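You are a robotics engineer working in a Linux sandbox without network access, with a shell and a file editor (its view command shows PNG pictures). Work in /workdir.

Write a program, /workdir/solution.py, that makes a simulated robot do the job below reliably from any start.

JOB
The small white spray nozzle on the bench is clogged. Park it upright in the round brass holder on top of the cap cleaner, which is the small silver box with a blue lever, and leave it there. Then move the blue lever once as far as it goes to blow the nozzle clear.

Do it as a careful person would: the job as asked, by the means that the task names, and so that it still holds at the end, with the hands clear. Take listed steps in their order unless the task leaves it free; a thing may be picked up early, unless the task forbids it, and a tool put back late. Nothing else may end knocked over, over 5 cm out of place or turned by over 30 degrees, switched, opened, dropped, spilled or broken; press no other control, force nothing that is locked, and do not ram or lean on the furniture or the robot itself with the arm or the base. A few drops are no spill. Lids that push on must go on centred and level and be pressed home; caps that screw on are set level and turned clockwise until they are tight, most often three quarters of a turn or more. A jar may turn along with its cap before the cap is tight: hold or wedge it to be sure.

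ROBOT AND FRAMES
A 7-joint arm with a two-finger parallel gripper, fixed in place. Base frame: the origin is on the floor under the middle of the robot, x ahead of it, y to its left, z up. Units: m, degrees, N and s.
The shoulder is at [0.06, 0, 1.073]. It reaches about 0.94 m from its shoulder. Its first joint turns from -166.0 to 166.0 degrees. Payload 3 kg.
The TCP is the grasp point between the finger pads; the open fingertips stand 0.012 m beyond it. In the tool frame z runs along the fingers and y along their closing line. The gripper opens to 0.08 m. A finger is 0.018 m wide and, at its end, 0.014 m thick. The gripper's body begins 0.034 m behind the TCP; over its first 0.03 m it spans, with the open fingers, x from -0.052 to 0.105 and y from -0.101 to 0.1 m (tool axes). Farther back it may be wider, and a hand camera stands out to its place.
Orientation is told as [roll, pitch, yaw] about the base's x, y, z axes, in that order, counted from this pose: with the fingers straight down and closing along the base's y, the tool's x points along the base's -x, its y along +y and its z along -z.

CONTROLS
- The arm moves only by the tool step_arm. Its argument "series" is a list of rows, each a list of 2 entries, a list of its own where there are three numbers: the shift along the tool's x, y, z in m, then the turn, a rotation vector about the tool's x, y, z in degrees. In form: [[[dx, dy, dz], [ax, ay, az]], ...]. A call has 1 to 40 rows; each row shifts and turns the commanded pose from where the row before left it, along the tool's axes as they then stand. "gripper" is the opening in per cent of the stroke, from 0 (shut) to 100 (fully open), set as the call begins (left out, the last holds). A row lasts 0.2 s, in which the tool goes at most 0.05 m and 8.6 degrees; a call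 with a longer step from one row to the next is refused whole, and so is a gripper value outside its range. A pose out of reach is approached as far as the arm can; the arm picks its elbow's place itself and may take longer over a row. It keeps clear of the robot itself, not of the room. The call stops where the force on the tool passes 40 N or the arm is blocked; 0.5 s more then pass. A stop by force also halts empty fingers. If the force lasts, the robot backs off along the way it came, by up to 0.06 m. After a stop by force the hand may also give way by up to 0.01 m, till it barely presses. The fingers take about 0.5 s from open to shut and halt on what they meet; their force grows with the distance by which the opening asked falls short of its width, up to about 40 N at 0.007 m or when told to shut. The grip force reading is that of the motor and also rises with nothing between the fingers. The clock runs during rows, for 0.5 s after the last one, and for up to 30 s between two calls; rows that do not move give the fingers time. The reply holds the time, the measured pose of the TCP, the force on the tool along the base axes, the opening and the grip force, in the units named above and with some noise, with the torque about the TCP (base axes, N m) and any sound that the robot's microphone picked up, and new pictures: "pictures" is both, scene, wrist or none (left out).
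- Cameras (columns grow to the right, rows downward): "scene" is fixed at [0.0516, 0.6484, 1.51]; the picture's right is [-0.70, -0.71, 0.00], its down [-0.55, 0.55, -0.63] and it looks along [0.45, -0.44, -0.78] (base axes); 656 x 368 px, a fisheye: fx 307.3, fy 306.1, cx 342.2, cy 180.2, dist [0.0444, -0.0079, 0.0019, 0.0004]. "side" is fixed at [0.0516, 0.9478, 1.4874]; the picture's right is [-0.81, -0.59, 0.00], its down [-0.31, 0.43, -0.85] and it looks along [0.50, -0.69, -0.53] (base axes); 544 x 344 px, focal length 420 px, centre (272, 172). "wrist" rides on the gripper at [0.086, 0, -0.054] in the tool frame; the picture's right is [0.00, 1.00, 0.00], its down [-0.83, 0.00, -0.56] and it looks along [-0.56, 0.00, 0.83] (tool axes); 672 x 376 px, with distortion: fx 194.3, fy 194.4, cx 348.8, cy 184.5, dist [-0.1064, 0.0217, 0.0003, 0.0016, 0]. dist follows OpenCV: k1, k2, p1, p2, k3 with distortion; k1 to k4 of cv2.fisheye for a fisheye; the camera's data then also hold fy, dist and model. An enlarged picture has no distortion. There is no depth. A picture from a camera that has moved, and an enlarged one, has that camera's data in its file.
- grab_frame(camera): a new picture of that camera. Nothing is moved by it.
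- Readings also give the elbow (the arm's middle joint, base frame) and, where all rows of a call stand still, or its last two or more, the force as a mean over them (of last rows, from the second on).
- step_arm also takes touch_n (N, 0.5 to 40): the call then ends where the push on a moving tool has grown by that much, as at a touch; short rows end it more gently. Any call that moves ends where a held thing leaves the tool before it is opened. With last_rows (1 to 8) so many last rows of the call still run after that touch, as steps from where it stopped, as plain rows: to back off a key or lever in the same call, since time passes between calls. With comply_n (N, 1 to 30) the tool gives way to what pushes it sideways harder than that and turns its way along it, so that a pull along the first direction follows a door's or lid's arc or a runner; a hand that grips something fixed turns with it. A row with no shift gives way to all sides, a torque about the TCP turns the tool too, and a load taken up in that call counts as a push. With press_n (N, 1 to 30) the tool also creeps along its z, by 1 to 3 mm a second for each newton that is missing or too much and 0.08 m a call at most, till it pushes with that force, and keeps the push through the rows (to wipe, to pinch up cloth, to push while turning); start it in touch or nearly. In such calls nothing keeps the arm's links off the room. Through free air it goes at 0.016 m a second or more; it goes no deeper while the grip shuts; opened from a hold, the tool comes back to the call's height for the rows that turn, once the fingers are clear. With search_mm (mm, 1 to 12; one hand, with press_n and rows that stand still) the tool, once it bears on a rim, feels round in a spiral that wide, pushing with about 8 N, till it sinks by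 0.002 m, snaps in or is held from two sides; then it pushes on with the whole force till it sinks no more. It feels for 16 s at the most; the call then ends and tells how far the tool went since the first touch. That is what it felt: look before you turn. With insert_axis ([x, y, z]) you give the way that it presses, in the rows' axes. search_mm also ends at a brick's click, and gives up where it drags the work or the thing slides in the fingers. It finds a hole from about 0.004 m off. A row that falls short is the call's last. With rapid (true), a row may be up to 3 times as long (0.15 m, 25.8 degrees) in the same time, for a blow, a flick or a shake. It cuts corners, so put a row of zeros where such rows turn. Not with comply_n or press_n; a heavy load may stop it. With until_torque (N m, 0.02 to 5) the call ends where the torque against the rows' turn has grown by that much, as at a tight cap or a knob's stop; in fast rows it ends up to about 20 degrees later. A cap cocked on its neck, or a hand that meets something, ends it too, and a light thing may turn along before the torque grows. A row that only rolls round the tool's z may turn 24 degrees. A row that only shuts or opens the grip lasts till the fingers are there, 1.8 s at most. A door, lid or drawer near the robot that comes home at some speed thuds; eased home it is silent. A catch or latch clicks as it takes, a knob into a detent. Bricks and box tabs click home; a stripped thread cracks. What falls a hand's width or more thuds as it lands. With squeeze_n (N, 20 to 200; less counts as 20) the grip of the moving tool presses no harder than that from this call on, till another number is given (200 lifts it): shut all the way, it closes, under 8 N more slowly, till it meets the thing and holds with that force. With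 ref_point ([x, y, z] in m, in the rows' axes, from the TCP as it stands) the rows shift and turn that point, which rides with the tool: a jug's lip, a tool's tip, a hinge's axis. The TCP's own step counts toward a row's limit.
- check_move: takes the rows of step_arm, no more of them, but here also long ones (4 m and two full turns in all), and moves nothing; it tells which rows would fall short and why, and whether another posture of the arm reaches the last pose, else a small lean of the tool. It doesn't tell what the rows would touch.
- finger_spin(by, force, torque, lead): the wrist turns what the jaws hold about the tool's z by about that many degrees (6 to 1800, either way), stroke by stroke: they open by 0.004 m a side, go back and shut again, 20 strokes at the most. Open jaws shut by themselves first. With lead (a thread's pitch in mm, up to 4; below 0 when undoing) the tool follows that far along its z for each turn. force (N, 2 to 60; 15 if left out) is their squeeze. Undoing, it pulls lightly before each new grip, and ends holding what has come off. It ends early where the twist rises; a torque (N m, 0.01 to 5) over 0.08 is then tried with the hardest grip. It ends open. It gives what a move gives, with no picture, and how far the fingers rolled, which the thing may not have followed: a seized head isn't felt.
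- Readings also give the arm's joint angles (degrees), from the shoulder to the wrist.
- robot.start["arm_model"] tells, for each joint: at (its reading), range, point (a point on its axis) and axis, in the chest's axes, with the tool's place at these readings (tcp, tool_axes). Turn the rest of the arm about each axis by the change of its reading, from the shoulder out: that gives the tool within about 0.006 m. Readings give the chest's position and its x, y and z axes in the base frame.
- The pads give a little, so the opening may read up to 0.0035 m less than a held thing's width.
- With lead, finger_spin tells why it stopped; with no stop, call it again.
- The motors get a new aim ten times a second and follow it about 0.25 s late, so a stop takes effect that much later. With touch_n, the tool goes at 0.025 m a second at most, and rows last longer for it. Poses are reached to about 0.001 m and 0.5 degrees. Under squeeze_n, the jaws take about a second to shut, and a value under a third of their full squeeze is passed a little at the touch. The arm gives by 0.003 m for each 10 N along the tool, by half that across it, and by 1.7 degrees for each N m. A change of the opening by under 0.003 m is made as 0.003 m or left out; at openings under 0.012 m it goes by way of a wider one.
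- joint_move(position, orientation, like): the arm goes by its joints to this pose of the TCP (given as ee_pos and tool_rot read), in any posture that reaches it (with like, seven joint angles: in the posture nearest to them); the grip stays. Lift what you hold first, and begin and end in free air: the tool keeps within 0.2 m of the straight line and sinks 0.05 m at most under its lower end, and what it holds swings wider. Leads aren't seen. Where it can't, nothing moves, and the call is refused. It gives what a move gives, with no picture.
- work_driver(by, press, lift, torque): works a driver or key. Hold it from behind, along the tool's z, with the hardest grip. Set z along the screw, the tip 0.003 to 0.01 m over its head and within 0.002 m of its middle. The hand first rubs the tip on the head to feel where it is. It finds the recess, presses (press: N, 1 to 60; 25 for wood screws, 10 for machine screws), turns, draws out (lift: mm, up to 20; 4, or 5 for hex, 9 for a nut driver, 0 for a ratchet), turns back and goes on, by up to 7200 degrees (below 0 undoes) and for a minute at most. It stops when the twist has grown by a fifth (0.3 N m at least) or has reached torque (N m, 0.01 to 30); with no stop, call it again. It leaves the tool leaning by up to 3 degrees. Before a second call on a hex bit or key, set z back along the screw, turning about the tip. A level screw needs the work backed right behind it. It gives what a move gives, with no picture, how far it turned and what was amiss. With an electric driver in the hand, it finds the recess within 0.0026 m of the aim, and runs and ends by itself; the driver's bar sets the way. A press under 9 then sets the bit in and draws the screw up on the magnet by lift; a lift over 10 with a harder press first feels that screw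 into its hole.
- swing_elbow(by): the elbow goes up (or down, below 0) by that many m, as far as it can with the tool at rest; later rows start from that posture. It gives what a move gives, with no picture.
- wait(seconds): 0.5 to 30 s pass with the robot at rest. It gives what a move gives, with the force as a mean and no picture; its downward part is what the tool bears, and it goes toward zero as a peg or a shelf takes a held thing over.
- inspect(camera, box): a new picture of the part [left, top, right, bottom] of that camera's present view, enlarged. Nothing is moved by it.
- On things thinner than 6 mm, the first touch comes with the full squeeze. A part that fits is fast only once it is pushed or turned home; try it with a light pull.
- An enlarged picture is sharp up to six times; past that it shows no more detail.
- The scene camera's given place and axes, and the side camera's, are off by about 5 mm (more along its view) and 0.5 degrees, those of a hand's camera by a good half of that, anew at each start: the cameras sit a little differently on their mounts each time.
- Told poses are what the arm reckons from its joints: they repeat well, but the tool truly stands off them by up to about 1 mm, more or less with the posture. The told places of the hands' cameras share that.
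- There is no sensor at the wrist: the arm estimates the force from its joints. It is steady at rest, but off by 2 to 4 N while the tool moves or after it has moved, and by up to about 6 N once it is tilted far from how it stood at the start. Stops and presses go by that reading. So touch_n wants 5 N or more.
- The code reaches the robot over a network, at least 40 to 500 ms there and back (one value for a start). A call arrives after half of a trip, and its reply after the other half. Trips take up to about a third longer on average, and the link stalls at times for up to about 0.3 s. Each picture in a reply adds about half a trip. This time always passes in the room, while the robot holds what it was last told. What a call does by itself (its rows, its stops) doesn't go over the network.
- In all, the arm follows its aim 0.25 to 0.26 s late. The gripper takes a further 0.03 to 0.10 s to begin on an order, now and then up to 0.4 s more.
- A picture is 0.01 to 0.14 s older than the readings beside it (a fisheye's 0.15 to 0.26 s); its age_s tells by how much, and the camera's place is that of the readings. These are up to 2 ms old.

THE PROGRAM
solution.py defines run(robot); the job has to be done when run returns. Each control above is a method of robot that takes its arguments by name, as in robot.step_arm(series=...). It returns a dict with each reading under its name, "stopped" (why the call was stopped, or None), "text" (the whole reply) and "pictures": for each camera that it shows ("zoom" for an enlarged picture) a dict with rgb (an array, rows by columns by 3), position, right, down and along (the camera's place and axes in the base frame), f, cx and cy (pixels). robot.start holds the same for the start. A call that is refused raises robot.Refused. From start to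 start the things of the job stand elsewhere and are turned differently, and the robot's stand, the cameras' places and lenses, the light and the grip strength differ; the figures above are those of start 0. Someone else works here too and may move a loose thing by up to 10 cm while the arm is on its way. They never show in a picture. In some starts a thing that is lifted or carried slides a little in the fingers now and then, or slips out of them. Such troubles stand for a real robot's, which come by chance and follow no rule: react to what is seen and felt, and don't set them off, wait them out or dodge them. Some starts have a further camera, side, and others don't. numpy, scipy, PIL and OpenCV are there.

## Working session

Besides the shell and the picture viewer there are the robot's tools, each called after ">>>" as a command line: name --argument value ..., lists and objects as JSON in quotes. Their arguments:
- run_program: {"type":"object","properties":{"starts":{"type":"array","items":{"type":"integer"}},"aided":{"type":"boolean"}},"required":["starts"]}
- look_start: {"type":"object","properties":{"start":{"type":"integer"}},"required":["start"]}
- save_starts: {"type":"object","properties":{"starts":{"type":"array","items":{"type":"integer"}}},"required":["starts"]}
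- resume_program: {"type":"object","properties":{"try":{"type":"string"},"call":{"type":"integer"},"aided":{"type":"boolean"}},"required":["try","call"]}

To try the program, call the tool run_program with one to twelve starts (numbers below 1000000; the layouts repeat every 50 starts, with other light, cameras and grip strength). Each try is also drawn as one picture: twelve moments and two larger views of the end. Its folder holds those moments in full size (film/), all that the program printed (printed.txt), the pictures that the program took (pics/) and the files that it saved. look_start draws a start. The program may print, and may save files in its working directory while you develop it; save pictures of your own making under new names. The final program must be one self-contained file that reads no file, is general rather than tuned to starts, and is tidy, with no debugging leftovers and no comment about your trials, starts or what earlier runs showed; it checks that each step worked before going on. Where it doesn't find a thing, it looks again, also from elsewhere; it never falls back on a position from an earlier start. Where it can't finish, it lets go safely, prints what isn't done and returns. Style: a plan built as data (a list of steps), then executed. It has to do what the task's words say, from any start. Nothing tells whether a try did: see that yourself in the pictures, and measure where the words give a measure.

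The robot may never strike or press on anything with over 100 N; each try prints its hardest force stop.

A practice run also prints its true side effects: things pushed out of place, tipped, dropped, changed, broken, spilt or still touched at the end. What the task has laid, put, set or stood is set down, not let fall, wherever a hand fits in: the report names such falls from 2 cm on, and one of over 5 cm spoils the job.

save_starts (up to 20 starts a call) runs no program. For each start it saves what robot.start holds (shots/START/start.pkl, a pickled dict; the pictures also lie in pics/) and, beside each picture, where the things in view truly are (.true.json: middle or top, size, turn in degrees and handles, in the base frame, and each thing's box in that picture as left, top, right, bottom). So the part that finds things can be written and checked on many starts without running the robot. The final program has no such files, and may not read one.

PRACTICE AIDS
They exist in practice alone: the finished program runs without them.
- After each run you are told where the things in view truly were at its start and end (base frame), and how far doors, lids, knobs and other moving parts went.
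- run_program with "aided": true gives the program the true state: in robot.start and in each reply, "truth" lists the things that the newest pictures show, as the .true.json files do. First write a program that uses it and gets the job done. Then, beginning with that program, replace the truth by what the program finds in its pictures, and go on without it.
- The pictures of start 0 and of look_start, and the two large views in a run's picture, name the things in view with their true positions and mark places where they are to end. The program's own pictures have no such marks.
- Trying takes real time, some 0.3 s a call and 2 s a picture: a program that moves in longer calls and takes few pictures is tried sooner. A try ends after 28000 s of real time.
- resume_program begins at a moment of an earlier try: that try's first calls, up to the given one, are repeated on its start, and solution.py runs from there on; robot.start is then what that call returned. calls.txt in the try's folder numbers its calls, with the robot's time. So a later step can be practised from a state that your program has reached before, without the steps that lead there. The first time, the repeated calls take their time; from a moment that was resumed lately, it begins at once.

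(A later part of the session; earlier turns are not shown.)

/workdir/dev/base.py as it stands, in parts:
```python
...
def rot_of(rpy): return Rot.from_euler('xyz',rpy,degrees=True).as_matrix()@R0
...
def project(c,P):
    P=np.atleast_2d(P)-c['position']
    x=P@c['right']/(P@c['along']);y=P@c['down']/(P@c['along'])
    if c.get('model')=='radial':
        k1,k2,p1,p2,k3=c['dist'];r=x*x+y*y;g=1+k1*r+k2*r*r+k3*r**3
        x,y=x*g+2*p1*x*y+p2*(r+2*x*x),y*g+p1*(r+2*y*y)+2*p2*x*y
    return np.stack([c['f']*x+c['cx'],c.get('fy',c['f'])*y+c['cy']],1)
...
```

View /tmp/m.png

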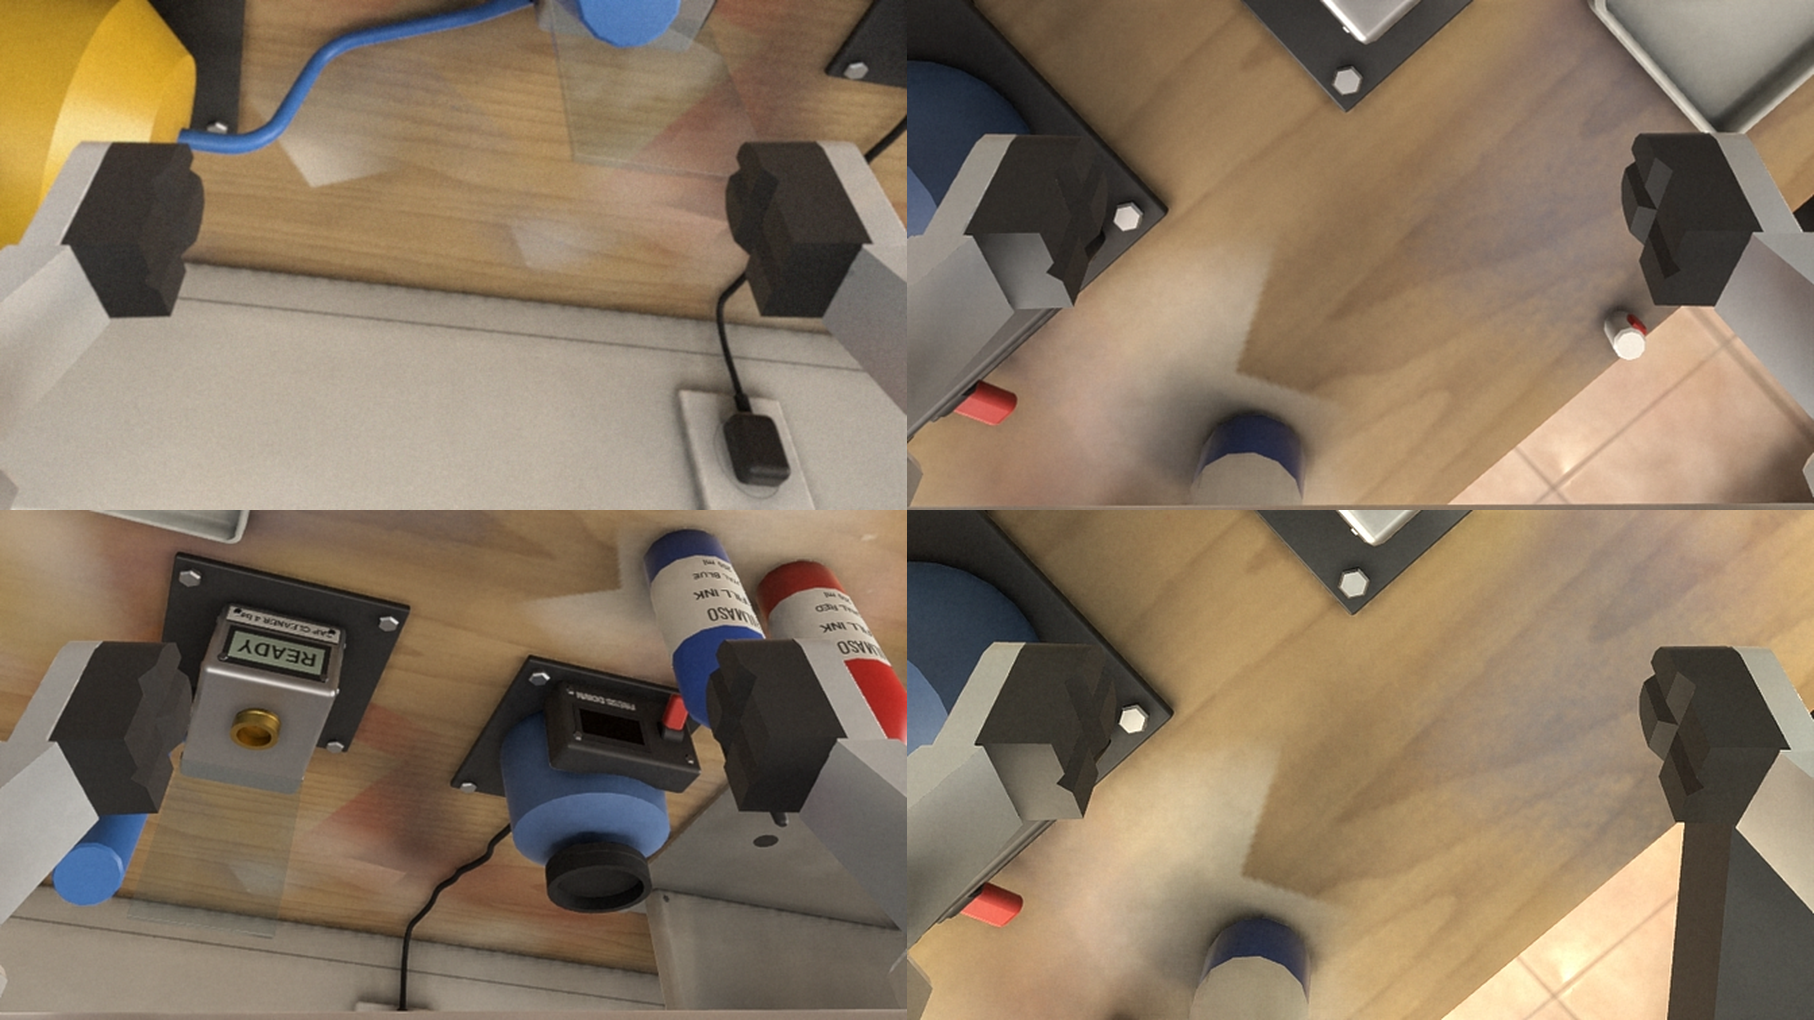

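```bash
mkdir -p /workdir/dev/parts; cd /workdir/dev; cat > parts/10_core.py <<'EOF'
import numpy as np
import cv2
from scipy import ndimage, optimize
from scipy.spatial.transform import Rotation

UP = np.array([0.0, 0.0, 1.0])


class Trouble(Exception):
    """A step did not work; the plan may try again."""


# ---------------------------------------------------------------- geometry

def unit(v):
    return v / np.linalg.norm(v)


def heading(degrees):
    a = np.radians(degrees)
    return np.stack([np.cos(a), np.sin(a), 0 * a], -1)


def bearing(v):
    return float(np.degrees(np.arctan2(v[1], v[0])))


def wrap(degrees):
    return (degrees + 180) % 360 - 180


def ring(centre, axis, radius, count=24):
    a = unit(np.cross(axis, [0.37, 0.61, 0.7]))
    t = np.linspace(0, 2 * np.pi, count, endpoint=False)[:, None]
    return centre + radius * (np.cos(t) * a + np.sin(t) * np.cross(axis, a))


def lattice(*axes):
    return np.stack(np.meshgrid(*axes, indexing="ij"), -1).reshape(-1, len(axes)).astype(float)


# ---------------------------------------------------------------- pictures

class View:
    """A picture of the hand camera; shift corrects the camera's told place, in its own axes."""

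    def __init__(self, picture, shift):
        self.rgb = np.asarray(picture["rgb"], np.uint8)
        self.axes = np.array([picture["right"], picture["down"], picture["along"]], float)
        self.eye = np.array(picture["position"], float) + shift @ self.axes
        self.focal = np.array([picture["f"], picture.get("fy", picture["f"])], float)
        self.centre = np.array([picture["cx"], picture["cy"]], float) - 0.5
        self.dist = picture.get("dist")
        self.size = np.array(self.rgb.shape[1::-1])

    def slopes(self, points):
        local = (points - self.eye) @ self.axes.T
        return local[..., :2] / np.maximum(local[..., 2:], 1e-6)

    def project(self, points):
        xy = np.clip(self.slopes(points), -50, 50)
        if self.dist is not None:
            k1, k2, p1, p2 = self.dist[:4]
            x, y = xy[..., 0], xy[..., 1]
            r = x * x + y * y
            gain = 1 + k1 * r + k2 * r * r
            xy = np.stack([x * gain + 2 * p1 * x * y + p2 * (r + 2 * x * x),
                           y * gain + 2 * p2 * x * y + p1 * (r + 2 * y * y)], -1)
        return xy * self.focal + self.centre

    def rays(self, pixels):
        xy = (np.asarray(pixels, float).reshape(-1, 1, 2) - self.centre) / self.focal
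        if self.dist is not None:
            xy = cv2.undistortPoints(xy, np.eye(3), np.array(self.dist, float))
        return np.c_[xy[:, 0], np.ones(len(xy))] @ self.axes

    def on_level(self, pixels, z):
        rays = self.rays(pixels)
        return self.eye + rays * ((z - self.eye[2]) / np.minimum(rays[:, 2:], -1e-3))

    def scale(self, point):
        """Pixels per metre at that point."""
        return self.focal[0] / max((point - self.eye) @ self.axes[2], 1e-3)

    def holds(self, pixels, border=0):
        return np.all((pixels >= border) & (pixels <= self.size - 1 - border), -1)

    def logs(self, blur):
        return np.log(cv2.GaussianBlur(self.rgb.astype(np.float32), (0, 0), blur) + 12)


def sample(image, pixels):
    flat = np.clip(pixels, -1e4, 1e4).astype(np.float32).reshape(-1, 2)
    rows = np.resize(flat, (len(flat) // 1024 + 1, 1024, 2))
    out = cv2.remap(image, rows, None, cv2.INTER_LINEAR, borderMode=cv2.BORDER_REPLICATE)
    return out.reshape(-1, *image.shape[2:])[:len(flat)].reshape(pixels.shape[:-1] + image.shape[2:])


def outline(pixels, count):
    """Evenly spread points and outward normals on the convex outline of these pixels."""
    hull = cv2.convexHull(pixels.astype(np.float32))[:, 0].astype(float)
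    sides = np.roll(hull, -1, 0) - hull
    lengths = np.linalg.norm(sides, axis=1) + 1e-9
    ends = np.cumsum(lengths)
    at = (np.arange(count) + 0.5) / count * ends[-1]
    i = np.searchsorted(ends, at)
    along = sides[i] / lengths[i, None]
    return hull[i] + along * (at - ends[i] + lengths[i])[:, None], np.c_[along[:, 1], -along[:, 0]]


def edge_strength(logs, points, normals, offsets, colour):
    """The step in colour across an outline, at offsets (pixels) along its normals."""
    at = points[:, None] + normals[:, None] * np.asarray(offsets, float)[None, :, None]
    step = sample(logs, at - 1.5 * normals[:, None]) - sample(logs, at + 1.5 * normals[:, None])
    return np.linalg.norm(step, axis=-1) / 3 ** 0.5 if colour is None else np.maximum(step @ colour, 0)


def fit_outlines(views, model, guess, leeway, reaches, faint=0.08):
    """Fit a model to the edges in the views.

    model(values, view) lists convex parts as (corners, colour, number of probes); colour weighs the
    channels that are stronger inside the part, None takes any edge. Each reach (m) is one round of
    searching. Returns the values and, for each view and part, the share of the outline that was found.
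    """
    guess, leeway = np.array(guess, float), np.array(leeway, float)
    logs = [view.logs(1.0) for view in views]
    values = guess

    def probe(reach):
        found = []
        for view, image in zip(views, logs):
            found.append([])
            for corners, colour, count in model(values, view):
                scale = view.scale(corners.mean(0))
                points, normals = outline(view.project(corners), count)
                span = max(reach * scale, 1.5)
                offsets = np.linspace(-span, span, 2 * int(2 * span) + 1)
                strength = edge_strength(image, points, normals, offsets, colour)
                peaks = (strength[:, 1:-1] >= strength[:, :-2]) & (strength[:, 1:-1] >= strength[:, 2:])
                strength, offsets = strength[:, 1:-1] * peaks, offsets[1:-1]
                best = np.argmax(strength / (strength + faint) * (1 - 0.5 * (offsets / span) ** 2), 1)
                seen = view.holds(points, 3)
                weight = np.clip(strength[np.arange(count), best] / faint - 0.5, 0, 1) * seen
                found[-1].append((normals, np.sum(points * normals, 1) + offsets[best], weight, scale, seen))
        return found

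    for reach in reaches:
        found = probe(reach)

        def misfit(step):
            trial = guess + step * leeway
            out = [step]
            for view, parts in zip(views, found):
                for (corners, _, _), (normals, edge, weight, scale, _) in zip(model(trial, view), parts):
                    gap = ((view.project(corners) @ normals.T).max(0) - edge) / scale / (0.3 * reach)
                    out.append(2 * weight * np.sign(gap) * np.sqrt(np.log1p(gap ** 2)))
            return np.concatenate(out)

        step = optimize.least_squares(misfit, (values - guess) / leeway, diff_step=None, max_nfev=12).x
        values = guess + step * leeway
    shares = [[weight.sum() / max(seen.sum(), len(seen) / 3) for _, _, weight, _, seen in parts]
              for parts in probe(reaches[-1] * 0.6)]
    return values, shares
EOF
cat > lib.py <<'EOF'
import glob, pickle, json, sys, numpy as np, cv2, time
np.set_printoptions(precision=4,suppress=True,linewidth=170)
for f in sorted(glob.glob('/workdir/dev/parts/[0-8]*.py')): exec(compile(open(f).read(),f,'exec'))
SURV=[0,1,5,7,9,16,21,28,29,39]
def load(s): return pickle.load(open(f'/workdir/runs/011_start{s}/data.pkl','rb'))
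def truth(rep): return {t['name']:t for t in (rep['truth'] if isinstance(rep['truth'],list) else rep['truth']['things'])}
def alltruth(data):
    T={}
    for tag,r in data:
        if r.get('truth'): T.update(truth(r))
    return T
def pic(rep): return rep['pictures'].get('zoom') or rep['pictures']['wrist']
def draw(view,parts,col=(0,255,0),im=None,k=1):
    im=cv2.resize(view.rgb,None,fx=k,fy=k,interpolation=cv2.INTER_CUBIC) if im is None else im
    for c in parts:
        h=cv2.convexHull(((view.project(c[0] if isinstance(c,tuple) else c)+.5)*k-.5).astype(np.float32))
        cv2.polylines(im,[(h*16).astype(np.int32)],True,col,1,cv2.LINE_AA,4)
    return im
def mont(ims,cols,out='/tmp/m.png',sc=1):
    ims=[cv2.resize(i,None,fx=sc,fy=sc,interpolation=cv2.INTER_AREA if sc<1 else cv2.INTER_CUBIC) if sc!=1 else i for i in ims]
    ims=[np.dstack([i]*3) if i.ndim==2 else i for i in ims]
    h=max(i.shape[0] for i in ims);w=max(i.shape[1] for i in ims)
    W=np.zeros((h*((len(ims)+cols-1)//cols),w*cols,3),np.uint8)
    for k,i in enumerate(ims): W[h*(k//cols):h*(k//cols)+i.shape[0],w*(k%cols):w*(k%cols)+i.shape[1]]=i
    cv2.imwrite(out,W[...,::-1])
def crop(view,im,P,w,k=1):
    u,v=((view.project(np.array(P))+.5)*k).astype(int);im=cv2.copyMakeBorder(im,w*3,w*3,w*3,w*3,0);return im[max(v+2*w,0):v+4*w,max(u+2*w,0):u+4*w].copy()
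EOF
cat > t_cal.py <<'EOF'
from lib import *
out={}
for s in SURV:
    D=load(s);T=alltruth(D)
    sp=np.array(T['cap cleaner spigot']['top']);nz=np.array(T['clogged nozzle']['centre'])
    if s==0: print(T['cap cleaner spigot'],T['clogged nozzle'],T['cap cleaner air lever'])
    obs=[];rad=[]
    for tag,r in D:
        if tag in('holder','holderB'):
            v=View(pic(r),np.zeros(3));c=np.array([*sp[:2],.951])
            m=lambda x,v:[(ring(c+[x[0],x[1],0],UP,x[2]),np.array([.5,.5,-1]),48)]
            x,sh=fit_outlines([v],m,[0,0,.0143],[.01,.01,.001],[.006,.003,.001,.0006]);obs.append((v,c,v.project(c+[x[0],x[1],0]),sh));rad.append(x[2])
        if tag=='nozzle':
            v=View(pic(r),np.zeros(3));c=nz
            m=lambda x,v:[(np.vstack([ring(c+[x[0],x[1],h],UP,q) for h,q in((-.0075,.0059),(-.0064,.007),(.0064,.007),(.0075,.0059))]),None,48)]
            x,sh=fit_outlines([v],m,[0,0],[.01,.01],[.006,.004,.002,.001,.0006]);obs.append((v,c,v.project(c+[x[0],x[1],0]),sh))
    def res(y):
        o=[y[:3]/.003,y[3:6]/np.radians(.3)]
        for v,c,px,sh in obs:
            l=Rotation.from_rotvec(y[3:6]).inv().apply((c-v.eye)@v.axes.T-y[:3])
            o.append((l[:2]/l[2]*v.focal+v.centre-px)/v.scale(c)/.0005*(sh[0][0]>.5))
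        return np.concatenate(o)
    R=optimize.least_squares(res,np.zeros(6),loss='soft_l1',x_scale=.003)
    print(s,(R.x[:3]*1e3).round(1),np.degrees(R.x[3:]).round(2),'res',(res(R.x)[6:]*.5).round(1),np.round(rad,4),[round(o[3][0][0],2) for o in obs])
    out[s]=R.x
pickle.dump(out,open('cal.pkl','wb'))
EOF
python t_cal.py
```

```text
{'name': 'cap cleaner spigot', 'top': [0.368, 0.608, 0.944], 'size': [0.021, 0.021], 'yaw': -135.0} {'name': 'clogged nozzle', 'centre': [0.543, 0.424, 0.887], 'size': [0.015, 0.014, 0.015], 'yaw': -87.0, 'tilt': 0, 'foot_top_z': [0.88, 0.895]} {'name': 'cap cleaner air lever', 'centre': [0.412, 0.573, 0.977], 'handles': [[0.4, 0.561, 1.007]], 'moves': 'turns', 'axis': [0.71, -0.71, 0.0], 'pivot': [0.436, 0.597, 0.92], 'now': -0.0, 'shut_open': [0.0, 35.0]}
0 [ 1.   0.6 -8.4] [-0.03  0.03  0.12] res [ 0.6  0.3 -0.1  0.6 -0.  -0.2  0.3  0.1  0.  -0.1 -1.5 -1.2] [0.0145 0.0144 0.014 ] [np.float64(0.88), np.float64(0.92), np.float64(1.0), np.float64(0.9), np.float64(0.8), np.float64(0.84)]
1 [-0.5 -2.1 -2.6] [ 0.01 -0.08 -0.01] res [ 0.3  0.6 -1.   0.5  0.1 -0.3 -0.9 -0.6  0.3  0.1  0.3 -0.3] [0.0146 0.0148 0.0142] [np.float64(0.85), np.float64(0.77), np.float64(1.0), np.float64(0.54), np.float64(0.58), np.float64(0.6)]
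5 [-0.6  2.  -6. ] [-0.12  0.02  0.01] res [ 0.6  0.7  0.2  0.1 -0.1 -0.2 -0.1 -0.6 -0.6  0.1 -0.  -0. ] [0.0145 0.0142 0.0142] [np.float64(1.0), np.float64(0.81), np.float64(1.0), np.float64(0.85), np.float64(0.69), np.float64(0.46)]
7 [-1.4 -0.4 -8.8] [ 0.2   0.09 -0.  ] res [ 0.4  0.   0.1  0.2 -0.2  0.2 -0.2 -0.5 -0.   0.  -0.  -0. ] [0.0146 0.0145 0.014 ] [np.float64(0.81), np.float64(0.79), np.float64(1.0), np.float64(0.73), np.float64(0.32), np.float64(0.52)]
9 [ 1.   5.6 -2.7] [0.04 0.15 0.02] res [ 0.2  0.3 -1.1  0.  -0.1  0.2 -0.3 -0.4  0.2  0.3  0.7 -0.6] [0.0147 0.0146 0.0142] [np.float64(0.9), np.float64(0.96), np.float64(1.0), np.float64(0.77), np.float64(0.67), np.float64(0.83)]
16 [-2.6 -0.6 -3.6] [-0.07 -0.14 -0.  ] res [ 2.   0.5 -1.1  0.5 -0.  -0.5 -0.1 -0.2  0.3  0.4 -0.3 -1. ] [0.0131 0.0146 0.0143] [np.float64(0.62), np.float64(0.94), np.float64(1.0), np.float64(0.75), np.float64(0.57), np.float64(0.71)]
21 [ 1.2 -0.7 -5.1] [ 0.2  -0.12 -0.18] res [ 0.1  0.2 -0.7  0.4  0.3  0.1 -0.2 -0.3  0.1  0.1  0.1 -0.9] [0.0146 0.0144 0.0141] [np.float64(0.96), np.float64(0.85), np.float64(1.0), np.float64(0.69), np.float64(0.65), np.float64(0.73)]
28 [-2.7  0.2 -0.1] [ 0.1   0.07 -0.06] res [ 0.1  0.1 -1.9 -0.3 -0.2  0.1 -0.4  0.2  0.5  0.5  1.1 -1.8] [0.0145 0.0145 0.0143] [np.float64(0.75), np.float64(0.96), np.float64(1.0), np.float64(0.75), np.float64(0.58), np.float64(0.52)]
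29 [ 2.3 -1.8 -5.6] [ 0.01 -0.09  0.02] res [ 0.1  0.5  0.2  1.9  0.2 -0.4  0.8  0.3 -0.6 -0.6 -2.9 -0.9] [0.0146 0.0146 0.0142] [np.float64(0.92), np.float64(0.83), np.float64(1.0), np.float64(0.69), np.float64(0.6), np.float64(0.65)]
39 [ 0.6 -1.8 -6.7] [-0.11  0.1   0.11] res [ 0.7  0.2  0.5  0.  -0.  -0.4 -0.1 -1.5 -0.3  0.1 -0.5  0.9] [0.0147 0.0147 0.0142] [np.float64(0.85), np.float64(0.81), np.float64(1.0), np.float64(0.79), np.float64(0.7), np.float64(0.73)]
```

```bash
cd /workdir/dev; cat > t_f.py <<'EOF'
from lib import *
from base import rot_of
cal=pickle.load(open('cal.pkl','rb'))
ims=[];acc=[]
ys=np.arange(.034,.062,.0001);zs=np.arange(.018,-.014,-.0001)
for s in SURV:
    D=load(s);r=[r for t,r in D if t=='fingers'][-1];p=pic(r)
    if s==0: print(r.keys(),p.keys())
    v=View(p,np.zeros(3))
    # tool frame from camera
    CA=np.array([[0,1,0],[-.829,0,-.559],[-.559,0,.829]])
    w=[r for t,r in D if t=='N'][-1];R=rot_of(w['tool_rot']);pw=pic(w)
    print(s,w['finger_gap'],R.T@(np.array(pw['position'])-w['ee_pos']),(np.array([pw['right'],pw['down'],pw['along']])@R).ravel())
    v.axes=CA;v.eye=np.array([.086,0,-.054])
    row=[]
    for sg in(-1,1):
        g=lattice([.009],ys*sg,zs).reshape(len(ys),len(zs),3).transpose(1,0,2)
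        row.append(sample(v.rgb,v.project(g)))
    ims.append(np.hstack([row[0][:,::-1],row[1]]))
mont(ims,3)
EOF
python t_f.py
```

```text
dict_keys(['stopped', 'text', '2.68 times; it has an f, cx and cy of its own', 'truth', 'pictures']) dict_keys(['position', 'right', 'down', 'along', 'f', 'cx', 'cy', 'age_s', 'rgb'])
0 0.08 [ 0.086   0.0006 -0.0542] [ 0.0008  1.0001  0.0002 -0.8273  0.0007 -0.5618 -0.5617  0.0003  0.8274]
1 0.08 [ 0.0866  0.0001 -0.0541] [ 0.0001  1.     -0.0001 -0.8269 -0.0001 -0.5623 -0.5623  0.0001  0.8269]
5 0.08 [ 0.0861  0.0004 -0.0542] [ 0.0003  1.     -0.0006 -0.8277 -0.0001 -0.5613 -0.5614  0.0006  0.8276]
7 0.08 [ 0.0863 -0.0005 -0.0542] [ 0.0001  1.     -0.0025 -0.8262 -0.0013 -0.5634 -0.5634  0.0022  0.8262]
9 0.0801 [ 0.0864 -0.0003 -0.0538] [ 0.0005  1.     -0.     -0.827   0.0004 -0.5622 -0.5622  0.0003  0.8271]
16 0.0799 [ 0.0856  0.0001 -0.0544] [ 0.0001  1.      0.     -0.8275  0.0001 -0.5613 -0.5613  0.      0.8276]
21 0.08 [ 0.0857 -0.0004 -0.0545] [ 0.0007  1.     -0.0006 -0.8267  0.0003 -0.5628 -0.5628  0.0008  0.8266]
28 0.0799 [ 0.0867 -0.0001 -0.0544] [ 0.0008  1.      0.0002 -0.8271  0.0009 -0.562  -0.562   0.0003  0.8272]
29 0.0799 [ 0.0857  0.0001 -0.0545] [-0.0029  1.     -0.0001 -0.8267 -0.0024 -0.5626 -0.5627 -0.0016  0.8267]
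39 0.0802 [ 0.0866 -0.0003 -0.0543] [-0.0004  1.     -0.0002 -0.8274 -0.0004 -0.5615 -0.5616 -0.0001  0.8274]
```

View /tmp/m.png

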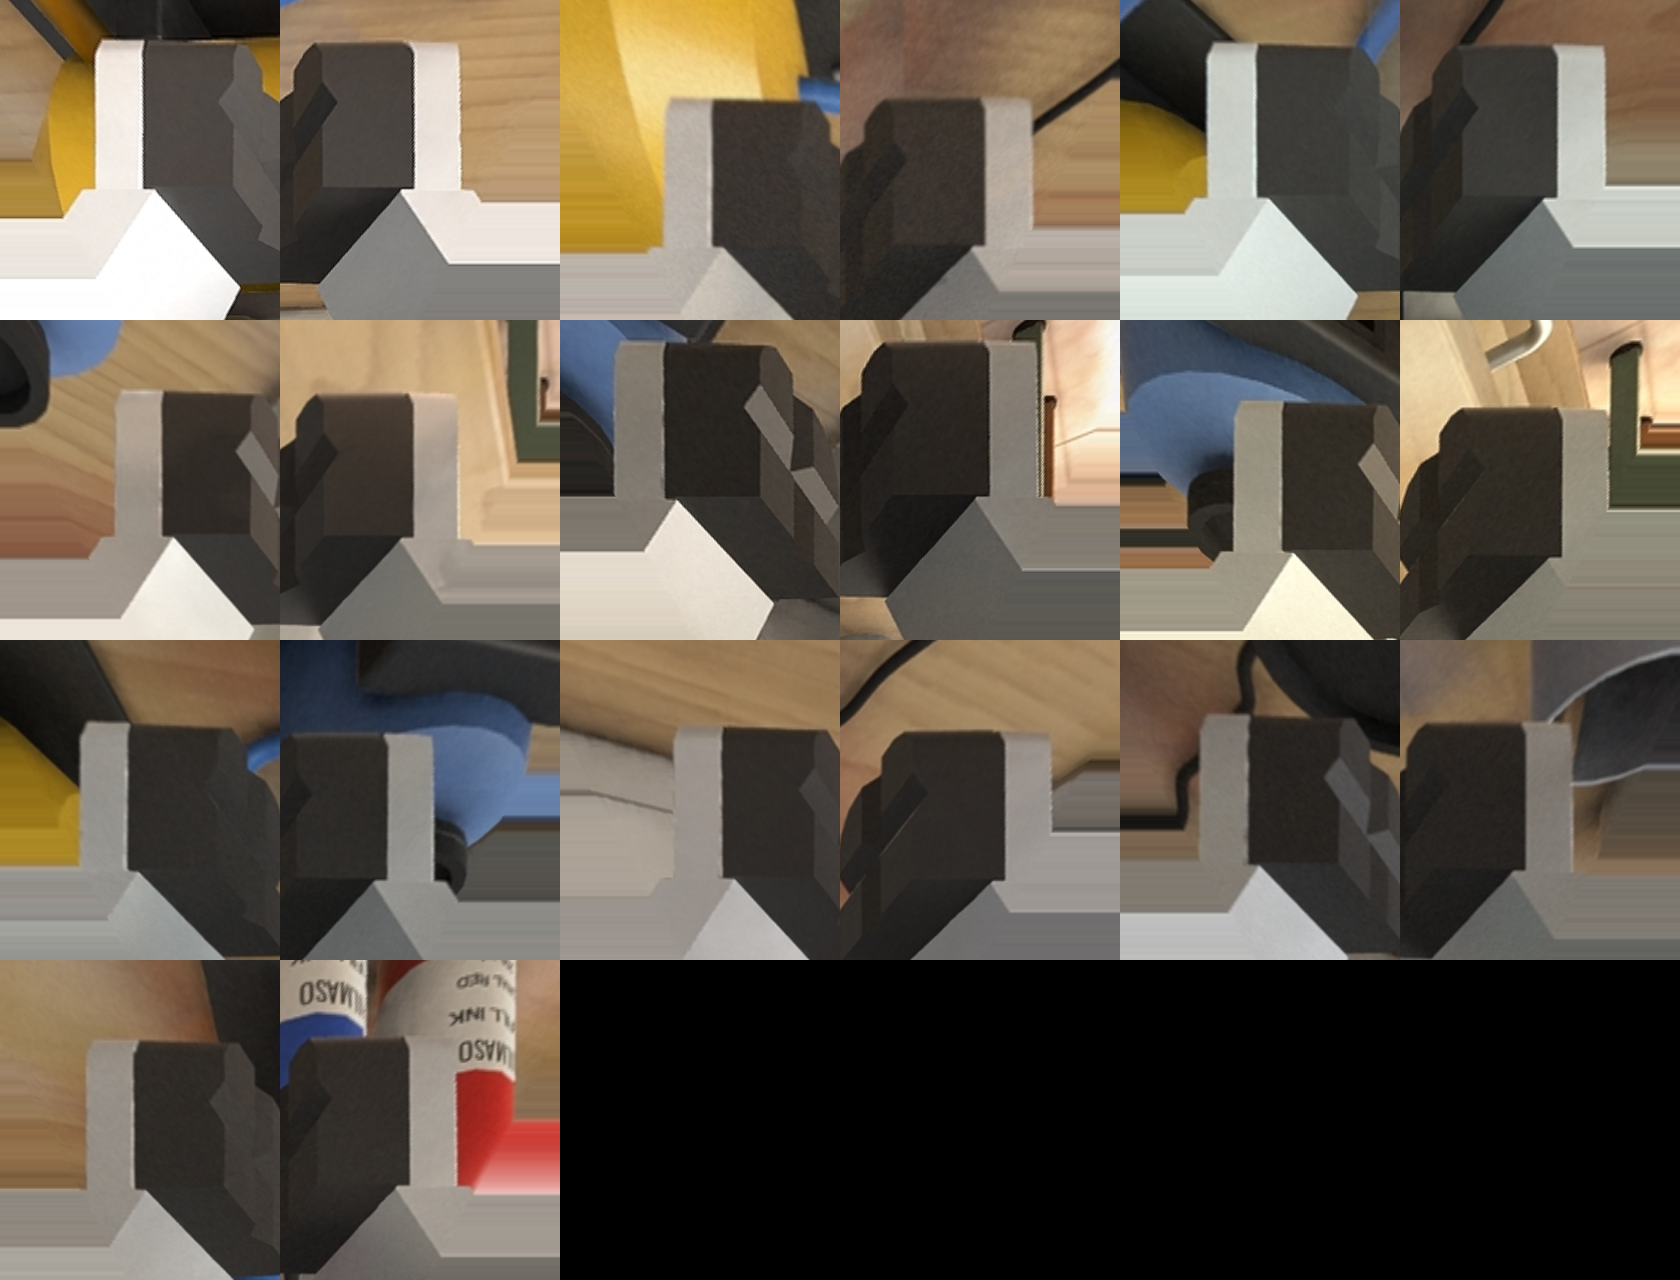

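```bash
cd /workdir/dev; cat > parts/20_calib.py <<'EOF'


def search_grid(score, centre, spans, counts, rounds):
    """The best values on a grid around centre; the grid shrinks around the best in each round."""
    centre, spans = np.array(centre, float), np.array(spans, float)
    for _ in range(rounds):
        trials = centre + spans * lattice(*[np.linspace(-1, 1, n) for n in counts])
        scores = score(trials)
        centre, spans = trials[np.argmax(scores)], spans * 2.5 / (np.array(counts) - 1)
    return centre, float(scores.max())


# ---------------------------------------------------------------- the hand camera's true place

CAMERA_EYE = np.array([0.086, 0.0, -0.054])
CAMERA_AXES = np.array([[0.0, 1.0, 0.0], [-0.827, 0.0, -0.562], [-0.562, 0.0, 0.827]])
PAD_TIP, PAD_BACK, PAD_THICK = 0.0115, -0.0033, 0.0092


def camera_shift(pictures, gap):
    """Where the camera really sits, from the black pads on the open white fingers, and the match."""
    seam, t = gap / 2 + PAD_THICK, np.linspace(0.1, 0.9, 8)[:, None]
    lines = [((0.009, seam, PAD_BACK), (0.009, seam, PAD_TIP), (0, 1, 0)),
             ((0.009, seam - 0.0012, PAD_BACK), (-0.005, seam - 0.0012, PAD_BACK), (0, 0.7, -0.7)),
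             ((0.009, seam - 0.007, PAD_TIP), (0.009, seam, PAD_TIP), (0, 0, 1))]
    points = np.vstack([(a + t * np.subtract(b, a)) * (1, side, 1) for side in (-1, 1) for a, b, _ in lines])
    light = np.vstack([np.tile(n, (len(t), 1)) * (1, side, 1) for side in (-1, 1) for _, _, n in lines])
    views = [View(picture, np.zeros(3)) for picture in pictures]
    for view in views:
        view.eye, view.axes = CAMERA_EYE, CAMERA_AXES

    def matcher(width):
        images = [view.logs(0.6 * width * view.scale(points[0])).mean(-1) for view in views]

        def score(shifts):
            at = points - (shifts @ CAMERA_AXES)[:, None]
            return np.mean([np.tanh(1.5 * (sample(image, view.project(at + width * light))
                                           - sample(image, view.project(at - width * light)))).mean(1)
                            for view, image in zip(views, images)], 0)
        return score

    shift, _ = search_grid(matcher(0.001), np.zeros(3), (0.009, 0.009, 0.013), (19, 19, 15), 1)
    return search_grid(matcher(0.0003), shift, (0.0015, 0.0015, 0.003), (11, 11, 11), 2)
EOF
cat > t_f2.py <<'EOF'
from lib import *
cal=pickle.load(open('cal.pkl','rb'))
A=[]
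for s in range(40):
    st=pickle.load(open(f'../shots/{s}/start.pkl','rb'))
    x,sc=camera_shift([st['pictures']['wrist']],.08);A.append(x)
    if s in SURV:
        D=load(s);Z=[camera_shift([pic(r)],.08) for t,r in D if t=='fingers']
        print(s,(x*1e3).round(1),round(sc,2),*[((z*1e3).round(1),round(q,2)) for z,q in Z],'bundle',(cal[s][:3]*1e3).round(1))
A=np.array(A)*1e3;print(A.mean(0),A.std(0),np.abs(A).max(0))
EOF
python t_f2.py
```

```text
0 [ 0.2 -0.  -5.1] 0.68 (array([ 0.2, -0.2, -5. ]), 0.67) (array([ 0.2, -0.3, -5.1]), 0.68) bundle [ 1.   0.6 -8.4]
1 [-0.8 -3.5 -0.4] 0.47 (array([-0.8, -3.4,  0.2]), 0.63) (array([-0.9, -3.3,  0. ]), 0.76) bundle [-0.5 -2.1 -2.6]
5 [-0.6  0.6 -2. ] 0.61 (array([-0.7,  0.5, -1.7]), 0.68) (array([-0.7,  0.6, -1.7]), 0.75) bundle [-0.6  2.  -6. ]
7 [-0.8 -2.7 -4.8] 0.48 (array([-0.8, -2.6, -4.5]), 0.66) (array([-0.8, -2.5, -4.7]), 0.77) bundle [-1.4 -0.4 -8.8]
9 [ 1.4  2.4 -1.6] 0.69 (array([ 1.4,  2.3, -1.1]), 0.64) (array([ 1.3,  2.4, -1.3]), 0.78) bundle [ 1.   5.6 -2.7]
16 [-2.3 -2.5 -0.6] 0.59 (array([-2.3, -2.4, -0.3]), 0.68) (array([-2.4, -2.4, -0.4]), 0.75) bundle [-2.6 -0.6 -3.6]
21 [ 2.2 -3.4 -2.6] 0.54 (array([ 2.2, -3.4, -2.2]), 0.67) (array([ 2.2, -3.5, -2.2]), 0.6) bundle [ 1.2 -0.7 -5.1]
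28 [-2.4 -2.6 -0.1] 0.56 (array([-2.5, -2.6,  0.3]), 0.68) (array([-2.5, -2.4,  0.2]), 0.8) bundle [-2.7  0.2 -0.1]
29 [ 1.3 -2.3 -1.6] 0.5 (array([ 1.3, -2.2, -1.1]), 0.64) (array([ 1.2, -2.2, -1.3]), 0.71) bundle [ 2.3 -1.8 -5.6]
39 [ 1.  -2.2 -1.7] 0.67 (array([ 0.9, -2.3, -1.4]), 0.59) (array([ 0.9, -2.2, -1.6]), 0.74) bundle [ 0.6 -1.8 -6.7]
[-0.0894 -1.7081  0.4243] [1.4866 1.7396 3.4061] [2.775  5.875  7.8786]
```

```bash
cd /workdir/dev; sed -i 's/^PAD_TIP, PAD_BACK, PAD_THICK = .*/PAD_TIP, PAD_BACK, PAD_THICK = 0.0089, -0.0059, 0.0099/' parts/20_calib.py; python t_f2.py | tail -1
cat > t_cal2.py <<'EOF'
from lib import *
for s in SURV:
    D=load(s);T=alltruth(D)
    sh,_=camera_shift([pic(r) for t,r in D[:4]],.08)
    sp=np.array(T['cap cleaner spigot']['top']);nz=np.array(T['clogged nozzle']['centre']);nz[2]=.8875
    vs=[View(pic(r),sh) for t,r in D if t in('holder','holderB')];c=np.array([*sp[:2],.951])
    m=lambda x,v:[(ring(c+x[:3],UP,x[3]),np.array([.5,.5,-1]),48)]
    x,s1=fit_outlines(vs,m,[0,0,0,.0143],[.01,.01,.01,.001],[.004,.002,.001,.0006])
    xh,_=fit_outlines(vs[-1:],m,[0,0,0,.0143],[.01,.01,.00001,.001],[.004,.002,.001,.0006])
    vs=[View(pic(r),sh) for t,r in D if t=='nozzle'];c=nz
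    m=lambda x,v:[(np.vstack([ring(c+x[:3]+h*UP,UP,q+x[3]) for h,q in((-.0075,.0059),(-.0064,.007),(.0064,.007),(.0075,.0059))]),None,48),(ring(c+x[:3]+.0075*UP,UP,.0059+x[3]),np.ones(3)/3,32)]
    y,s2=fit_outlines(vs,m,[0,0,0,0],[.01,.01,.01,.001],[.003,.002,.001,.0006])
    print(s,(sh*1e3).round(1),'holder',(x*1e3).round(1),(xh*1e3).round(1),'nozzle',(y*1e3).round(1),np.round(s2,1).ravel())
EOF
python t_cal2.py
```

```text
[-0.0856 -0.6825 -2.9313] [1.5    1.7719 3.4584] [ 2.85    4.85   10.0357]
0 [ 0.2  1.1 -8.5] holder [-0.6  0.8 -0.5 14.6] [-0.6  0.8  0.  14.5] nozzle [-0.1  1.1  1.3  0.4] [0.9 0.5 0.2 0.4 0.8 0.5]
1 [-0.8 -2.5 -3.7] holder [ 0.8  0.2 -1.5 14.9] [ 0.   0.1  0.  14.5] nozzle [ 0.2 -0.3 -0.4  0.5] [1.  0.3 0.9 0.2 0.6 0.4]
5 [-0.7  1.5 -5.3] holder [ 0.4  0.9 -1.  14.5] [ 0.4  0.6  0.  14.5] nozzle [-0.6  0.8 -6.2  0.9] [0.4 0.5 0.4 0.6 0.5 0.4]
7 [-0.8 -1.6 -8.2] holder [ 0.2 -0.3 -1.4 14.7] [ 0.5 -0.4  0.  14.5] nozzle [ 0.1 -0.4  0.5  0.4] [0.9 0.4 0.1 0.  0.4 0.4]
9 [ 1.5  3.5 -4.7] holder [ 2.3 -0.1 -0.6 14.8] [ 1.7 -1.4  0.  14.5] nozzle [ 1.2  0.8 -5.5  0.5] [0.9 0.4 0.3 0.4 0.3 0.5]
16 [-2.3 -1.5 -4. ] holder [ 2.1 -0.7 -1.6 15. ] [ 0.7 -0.9  0.  14.5] nozzle [ 0.5  0.2 -2.4  0. ] [0.5 0.3 0.4 0.3 0.2 0.3]
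21 [ 2.2 -2.4 -5.9] holder [ 0.5 -2.  -2.2 14.8] [-0.1 -1.6  0.  14.5] nozzle [-1.  -0.9 -2.3  0.5] [0.4 0.2 1.  0.5 0.2 0.2]
28 [-2.5 -1.6 -3.4] holder [-1.2 -1.  -3.5 14.7] [-1.2 -1.1  0.  14.5] nozzle [-0.6 -2.1 -2.7  0.5] [0.8 0.5 0.2 0.4 0.8 0.6]
29 [ 1.3 -1.3 -5. ] holder [-1.   0.9 -0.8 14.6] [-1.   0.8  0.  14.5] nozzle [-1.1  0.6 -1.2  0.4] [0.9 0.4 0.9 0.5 0.3 0.3]
39 [ 0.9 -1.2 -5.1] holder [ 0.2  0.6 -2.1 14.6] [ 0.   0.6  0.  14.5] nozzle [-0.8  0.5 -0.5  0.7] [0.5 0.  0.2 0.4 0.5 0.6]
```

```bash
cd /workdir/dev; sed -i 's/^PAD_TIP, PAD_BACK, PAD_THICK = .*/PAD_TIP, PAD_BACK, PAD_THICK = 0.0094, -0.0054, 0.0084/' parts/20_calib.py; python t_f2.py | tail -1
cat >> lib.py <<'EOF'
def frame_of(T):
    sp=np.array(T['cap cleaner spigot']['top']);a=np.radians(T['cap cleaner spigot']['yaw']+90);U=np.array([np.cos(a),np.sin(a),0])
    U2=np.array(T['cap cleaner air lever']['axis'])
    if U@U2<0.9: U=U2/np.linalg.norm(U2)
    return np.array([sp[0],sp[1],.88]),U,np.cross(UP,U)
EOF
cat > t_o.py <<'EOF'
from lib import *
for s in SURV:
    D=load(s);T=alltruth(D);O,U,V=frame_of(T)
    sh,_=camera_shift([pic(r) for t,r in D[:4]],.08)
    vs=[View(pic(r),sh) for t,r in D if t in 'A B H N'.split()]
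    g=lattice(np.arange(.12,-.08,-.001),np.arange(-.33,.09,.001)).reshape(200,420,2)
    P=O+g[...,1:]*U+g[...,:1]*V
    # bench only: strip between mixer and cleaner + in front
    g2=lattice(np.arange(.2,-.2,-.002),np.arange(-.18,.3,.002)).reshape(200,240,2);m=((g2[...,1]<-.09)|((g2[...,0]<-.08)&(g2[...,1]<.03)))
    P=O+g2[...,1:]*U+g2[...,:1]*V
    L=[v.logs(.6) for v in vs];E=[]
    zs=np.arange(-.01,.0101,.001)
    for dz in zs:
        I=[]
        for v,l in zip(vs,L):
            px=v.project(P+dz*UP);o=sample(l,px);o=cv2.GaussianBlur(o,(0,0),1)-cv2.GaussianBlur(o,(0,0),4);o[~(v.holds(px,5)&(v.slopes(P)[...,1]<.2))]=np.nan;I.append(o[m])
        I=np.array(I)
        import warnings;warnings.simplefilter('ignore')
        E.append(np.nanmean(np.minimum(np.abs(I-np.nanmedian(I,0)),.02)))
    E=np.array(E);c=np.polyfit(zs[max(E.argmin()-4,0):E.argmin()+5],E[max(E.argmin()-4,0):E.argmin()+5],2)
    print(s,(sh*1e3).round(1),round(-c[1]/c[0]/2*1e3,1),(E.max()/E.min()).round(3))
EOF
python t_o.py
```

```text
[-0.0906 -0.035   0.0716] [1.4489 1.7223 3.3428] [2.775  4.175  7.2786]Traceback (most recent call last):
  File "/workdir/dev/t_o.py", line 6, in <module>
    g=lattice(np.arange(.12,-.08,-.001),np.arange(-.33,.09,.001)).reshape(200,420,2)
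ValueError: cannot reshape array of size 168400 into shape (200,420,2)
```

```bash
cd /workdir/dev; sed -i '6,7d' t_o.py; sed -i 's/np.arange(.2,-.2,-.002),np.arange(-.18,.3,.002)/np.linspace(.2,-.2,200),np.linspace(-.18,.3,240)/' t_o.py; python t_o.py; python t_cal2.py
```

```text
0 [ 0.2  1.6 -5.4] 1.2 1.419
1 [-0.8 -1.9 -0.6] 0.2 1.247
5 [-0.6  2.1 -2.3] -3.1 1.533
7 [-0.8 -0.9 -5. ] 1.3 1.443
9 [ 1.4  4.  -1.9] -2.6 1.415
16 [-2.2 -0.8 -0.8] -2.4 1.407
21 [ 2.2 -1.8 -2.8] 0.7 1.183
28 [-2.4 -0.9 -0.3] -1.1 1.297
29 [ 1.3 -0.6 -1.9] 1.2 1.209
39 [ 1.  -0.6 -2. ] -0.7 1.388
0 [ 0.2  1.6 -5.4] holder [-1.6  0.3 -4.  14.9] [-1.3  0.8  0.  14.3] nozzle [-0.8  0.7  3.5  0.3] [1.  0.5 0.8 0.5 0.5 0.3]
1 [-0.8 -1.9 -0.6] holder [-0.1 -0.6 -4.4 15. ] [-0.7  0.1  0.  14.3] nozzle [-0.9 -1.   3.   0.4] [0.5 0.3 0.8 0.4 0.9 0.4]
5 [-0.6  2.1 -2.3] holder [-0.  -0.  -3.  14.5] [-0.  -0.  -0.  14.3] nozzle [-1.3 -0.4 -2.5  0.4] [0.4 0.4 0.8 0.4 0.7 0.4]
7 [-0.8 -0.9 -5. ] holder [-1.1 -0.8 -3.9 14.9] [-0.2 -0.3 -0.  14.3] nozzle [-0.  -1.2  3.1  0.2] [0.9 0.4 0.1 0.  0.4 0.5]
9 [ 1.4  4.  -1.9] holder [ 1.1 -0.3 -3.7 14.7] [ 1.3 -0.9  0.  14.3] nozzle [ 0.9  0.4 -3.3  0.4] [0.8 0.3 0.7 0.6 0.4 0.5]
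16 [-2.2 -0.8 -0.8] holder [ 1.  -1.2 -5.1 14.7] [-0.  -0.9  0.  14.3] nozzle [ 0.2 -1.2 -1.2  0.3] [0.3 0.3 0.6 0.5 0.3 0.3]
21 [ 2.2 -1.8 -2.8] holder [-0.6 -1.6 -4.7 14.4] [-0.6 -1.1 -0.  14.3] nozzle [-1.3 -0.3  0.5  0.4] [0.3 0.1 0.3 0.3 0.2 0.3]
28 [-2.4 -0.9 -0.3] holder [-0.7 -0.3 -3.6 14.6] [-0.6 -0.4  0.  14.4] nozzle [-0.9 -1.2  0.2  0.4] [0.7 0.5 0.4 0.6 0.8 0.6]
29 [ 1.3 -0.6 -1.9] holder [-1.6  0.5 -3.9 14.3] [-1.8  0.8 -0.  14.3] nozzle [-2.1 -0.7  2.2  0.4] [0.6 0.3 0.8 0.7 0.4 0.3]
39 [ 1.  -0.6 -2. ] holder [-0.2  1.5 -3.9 14.6] [-0.1  1.3  0.  14.3] nozzle [-1.5  1.2  2.5  0.4] [0.8 0.4 0.5 0.1 0.4 0.5]
```

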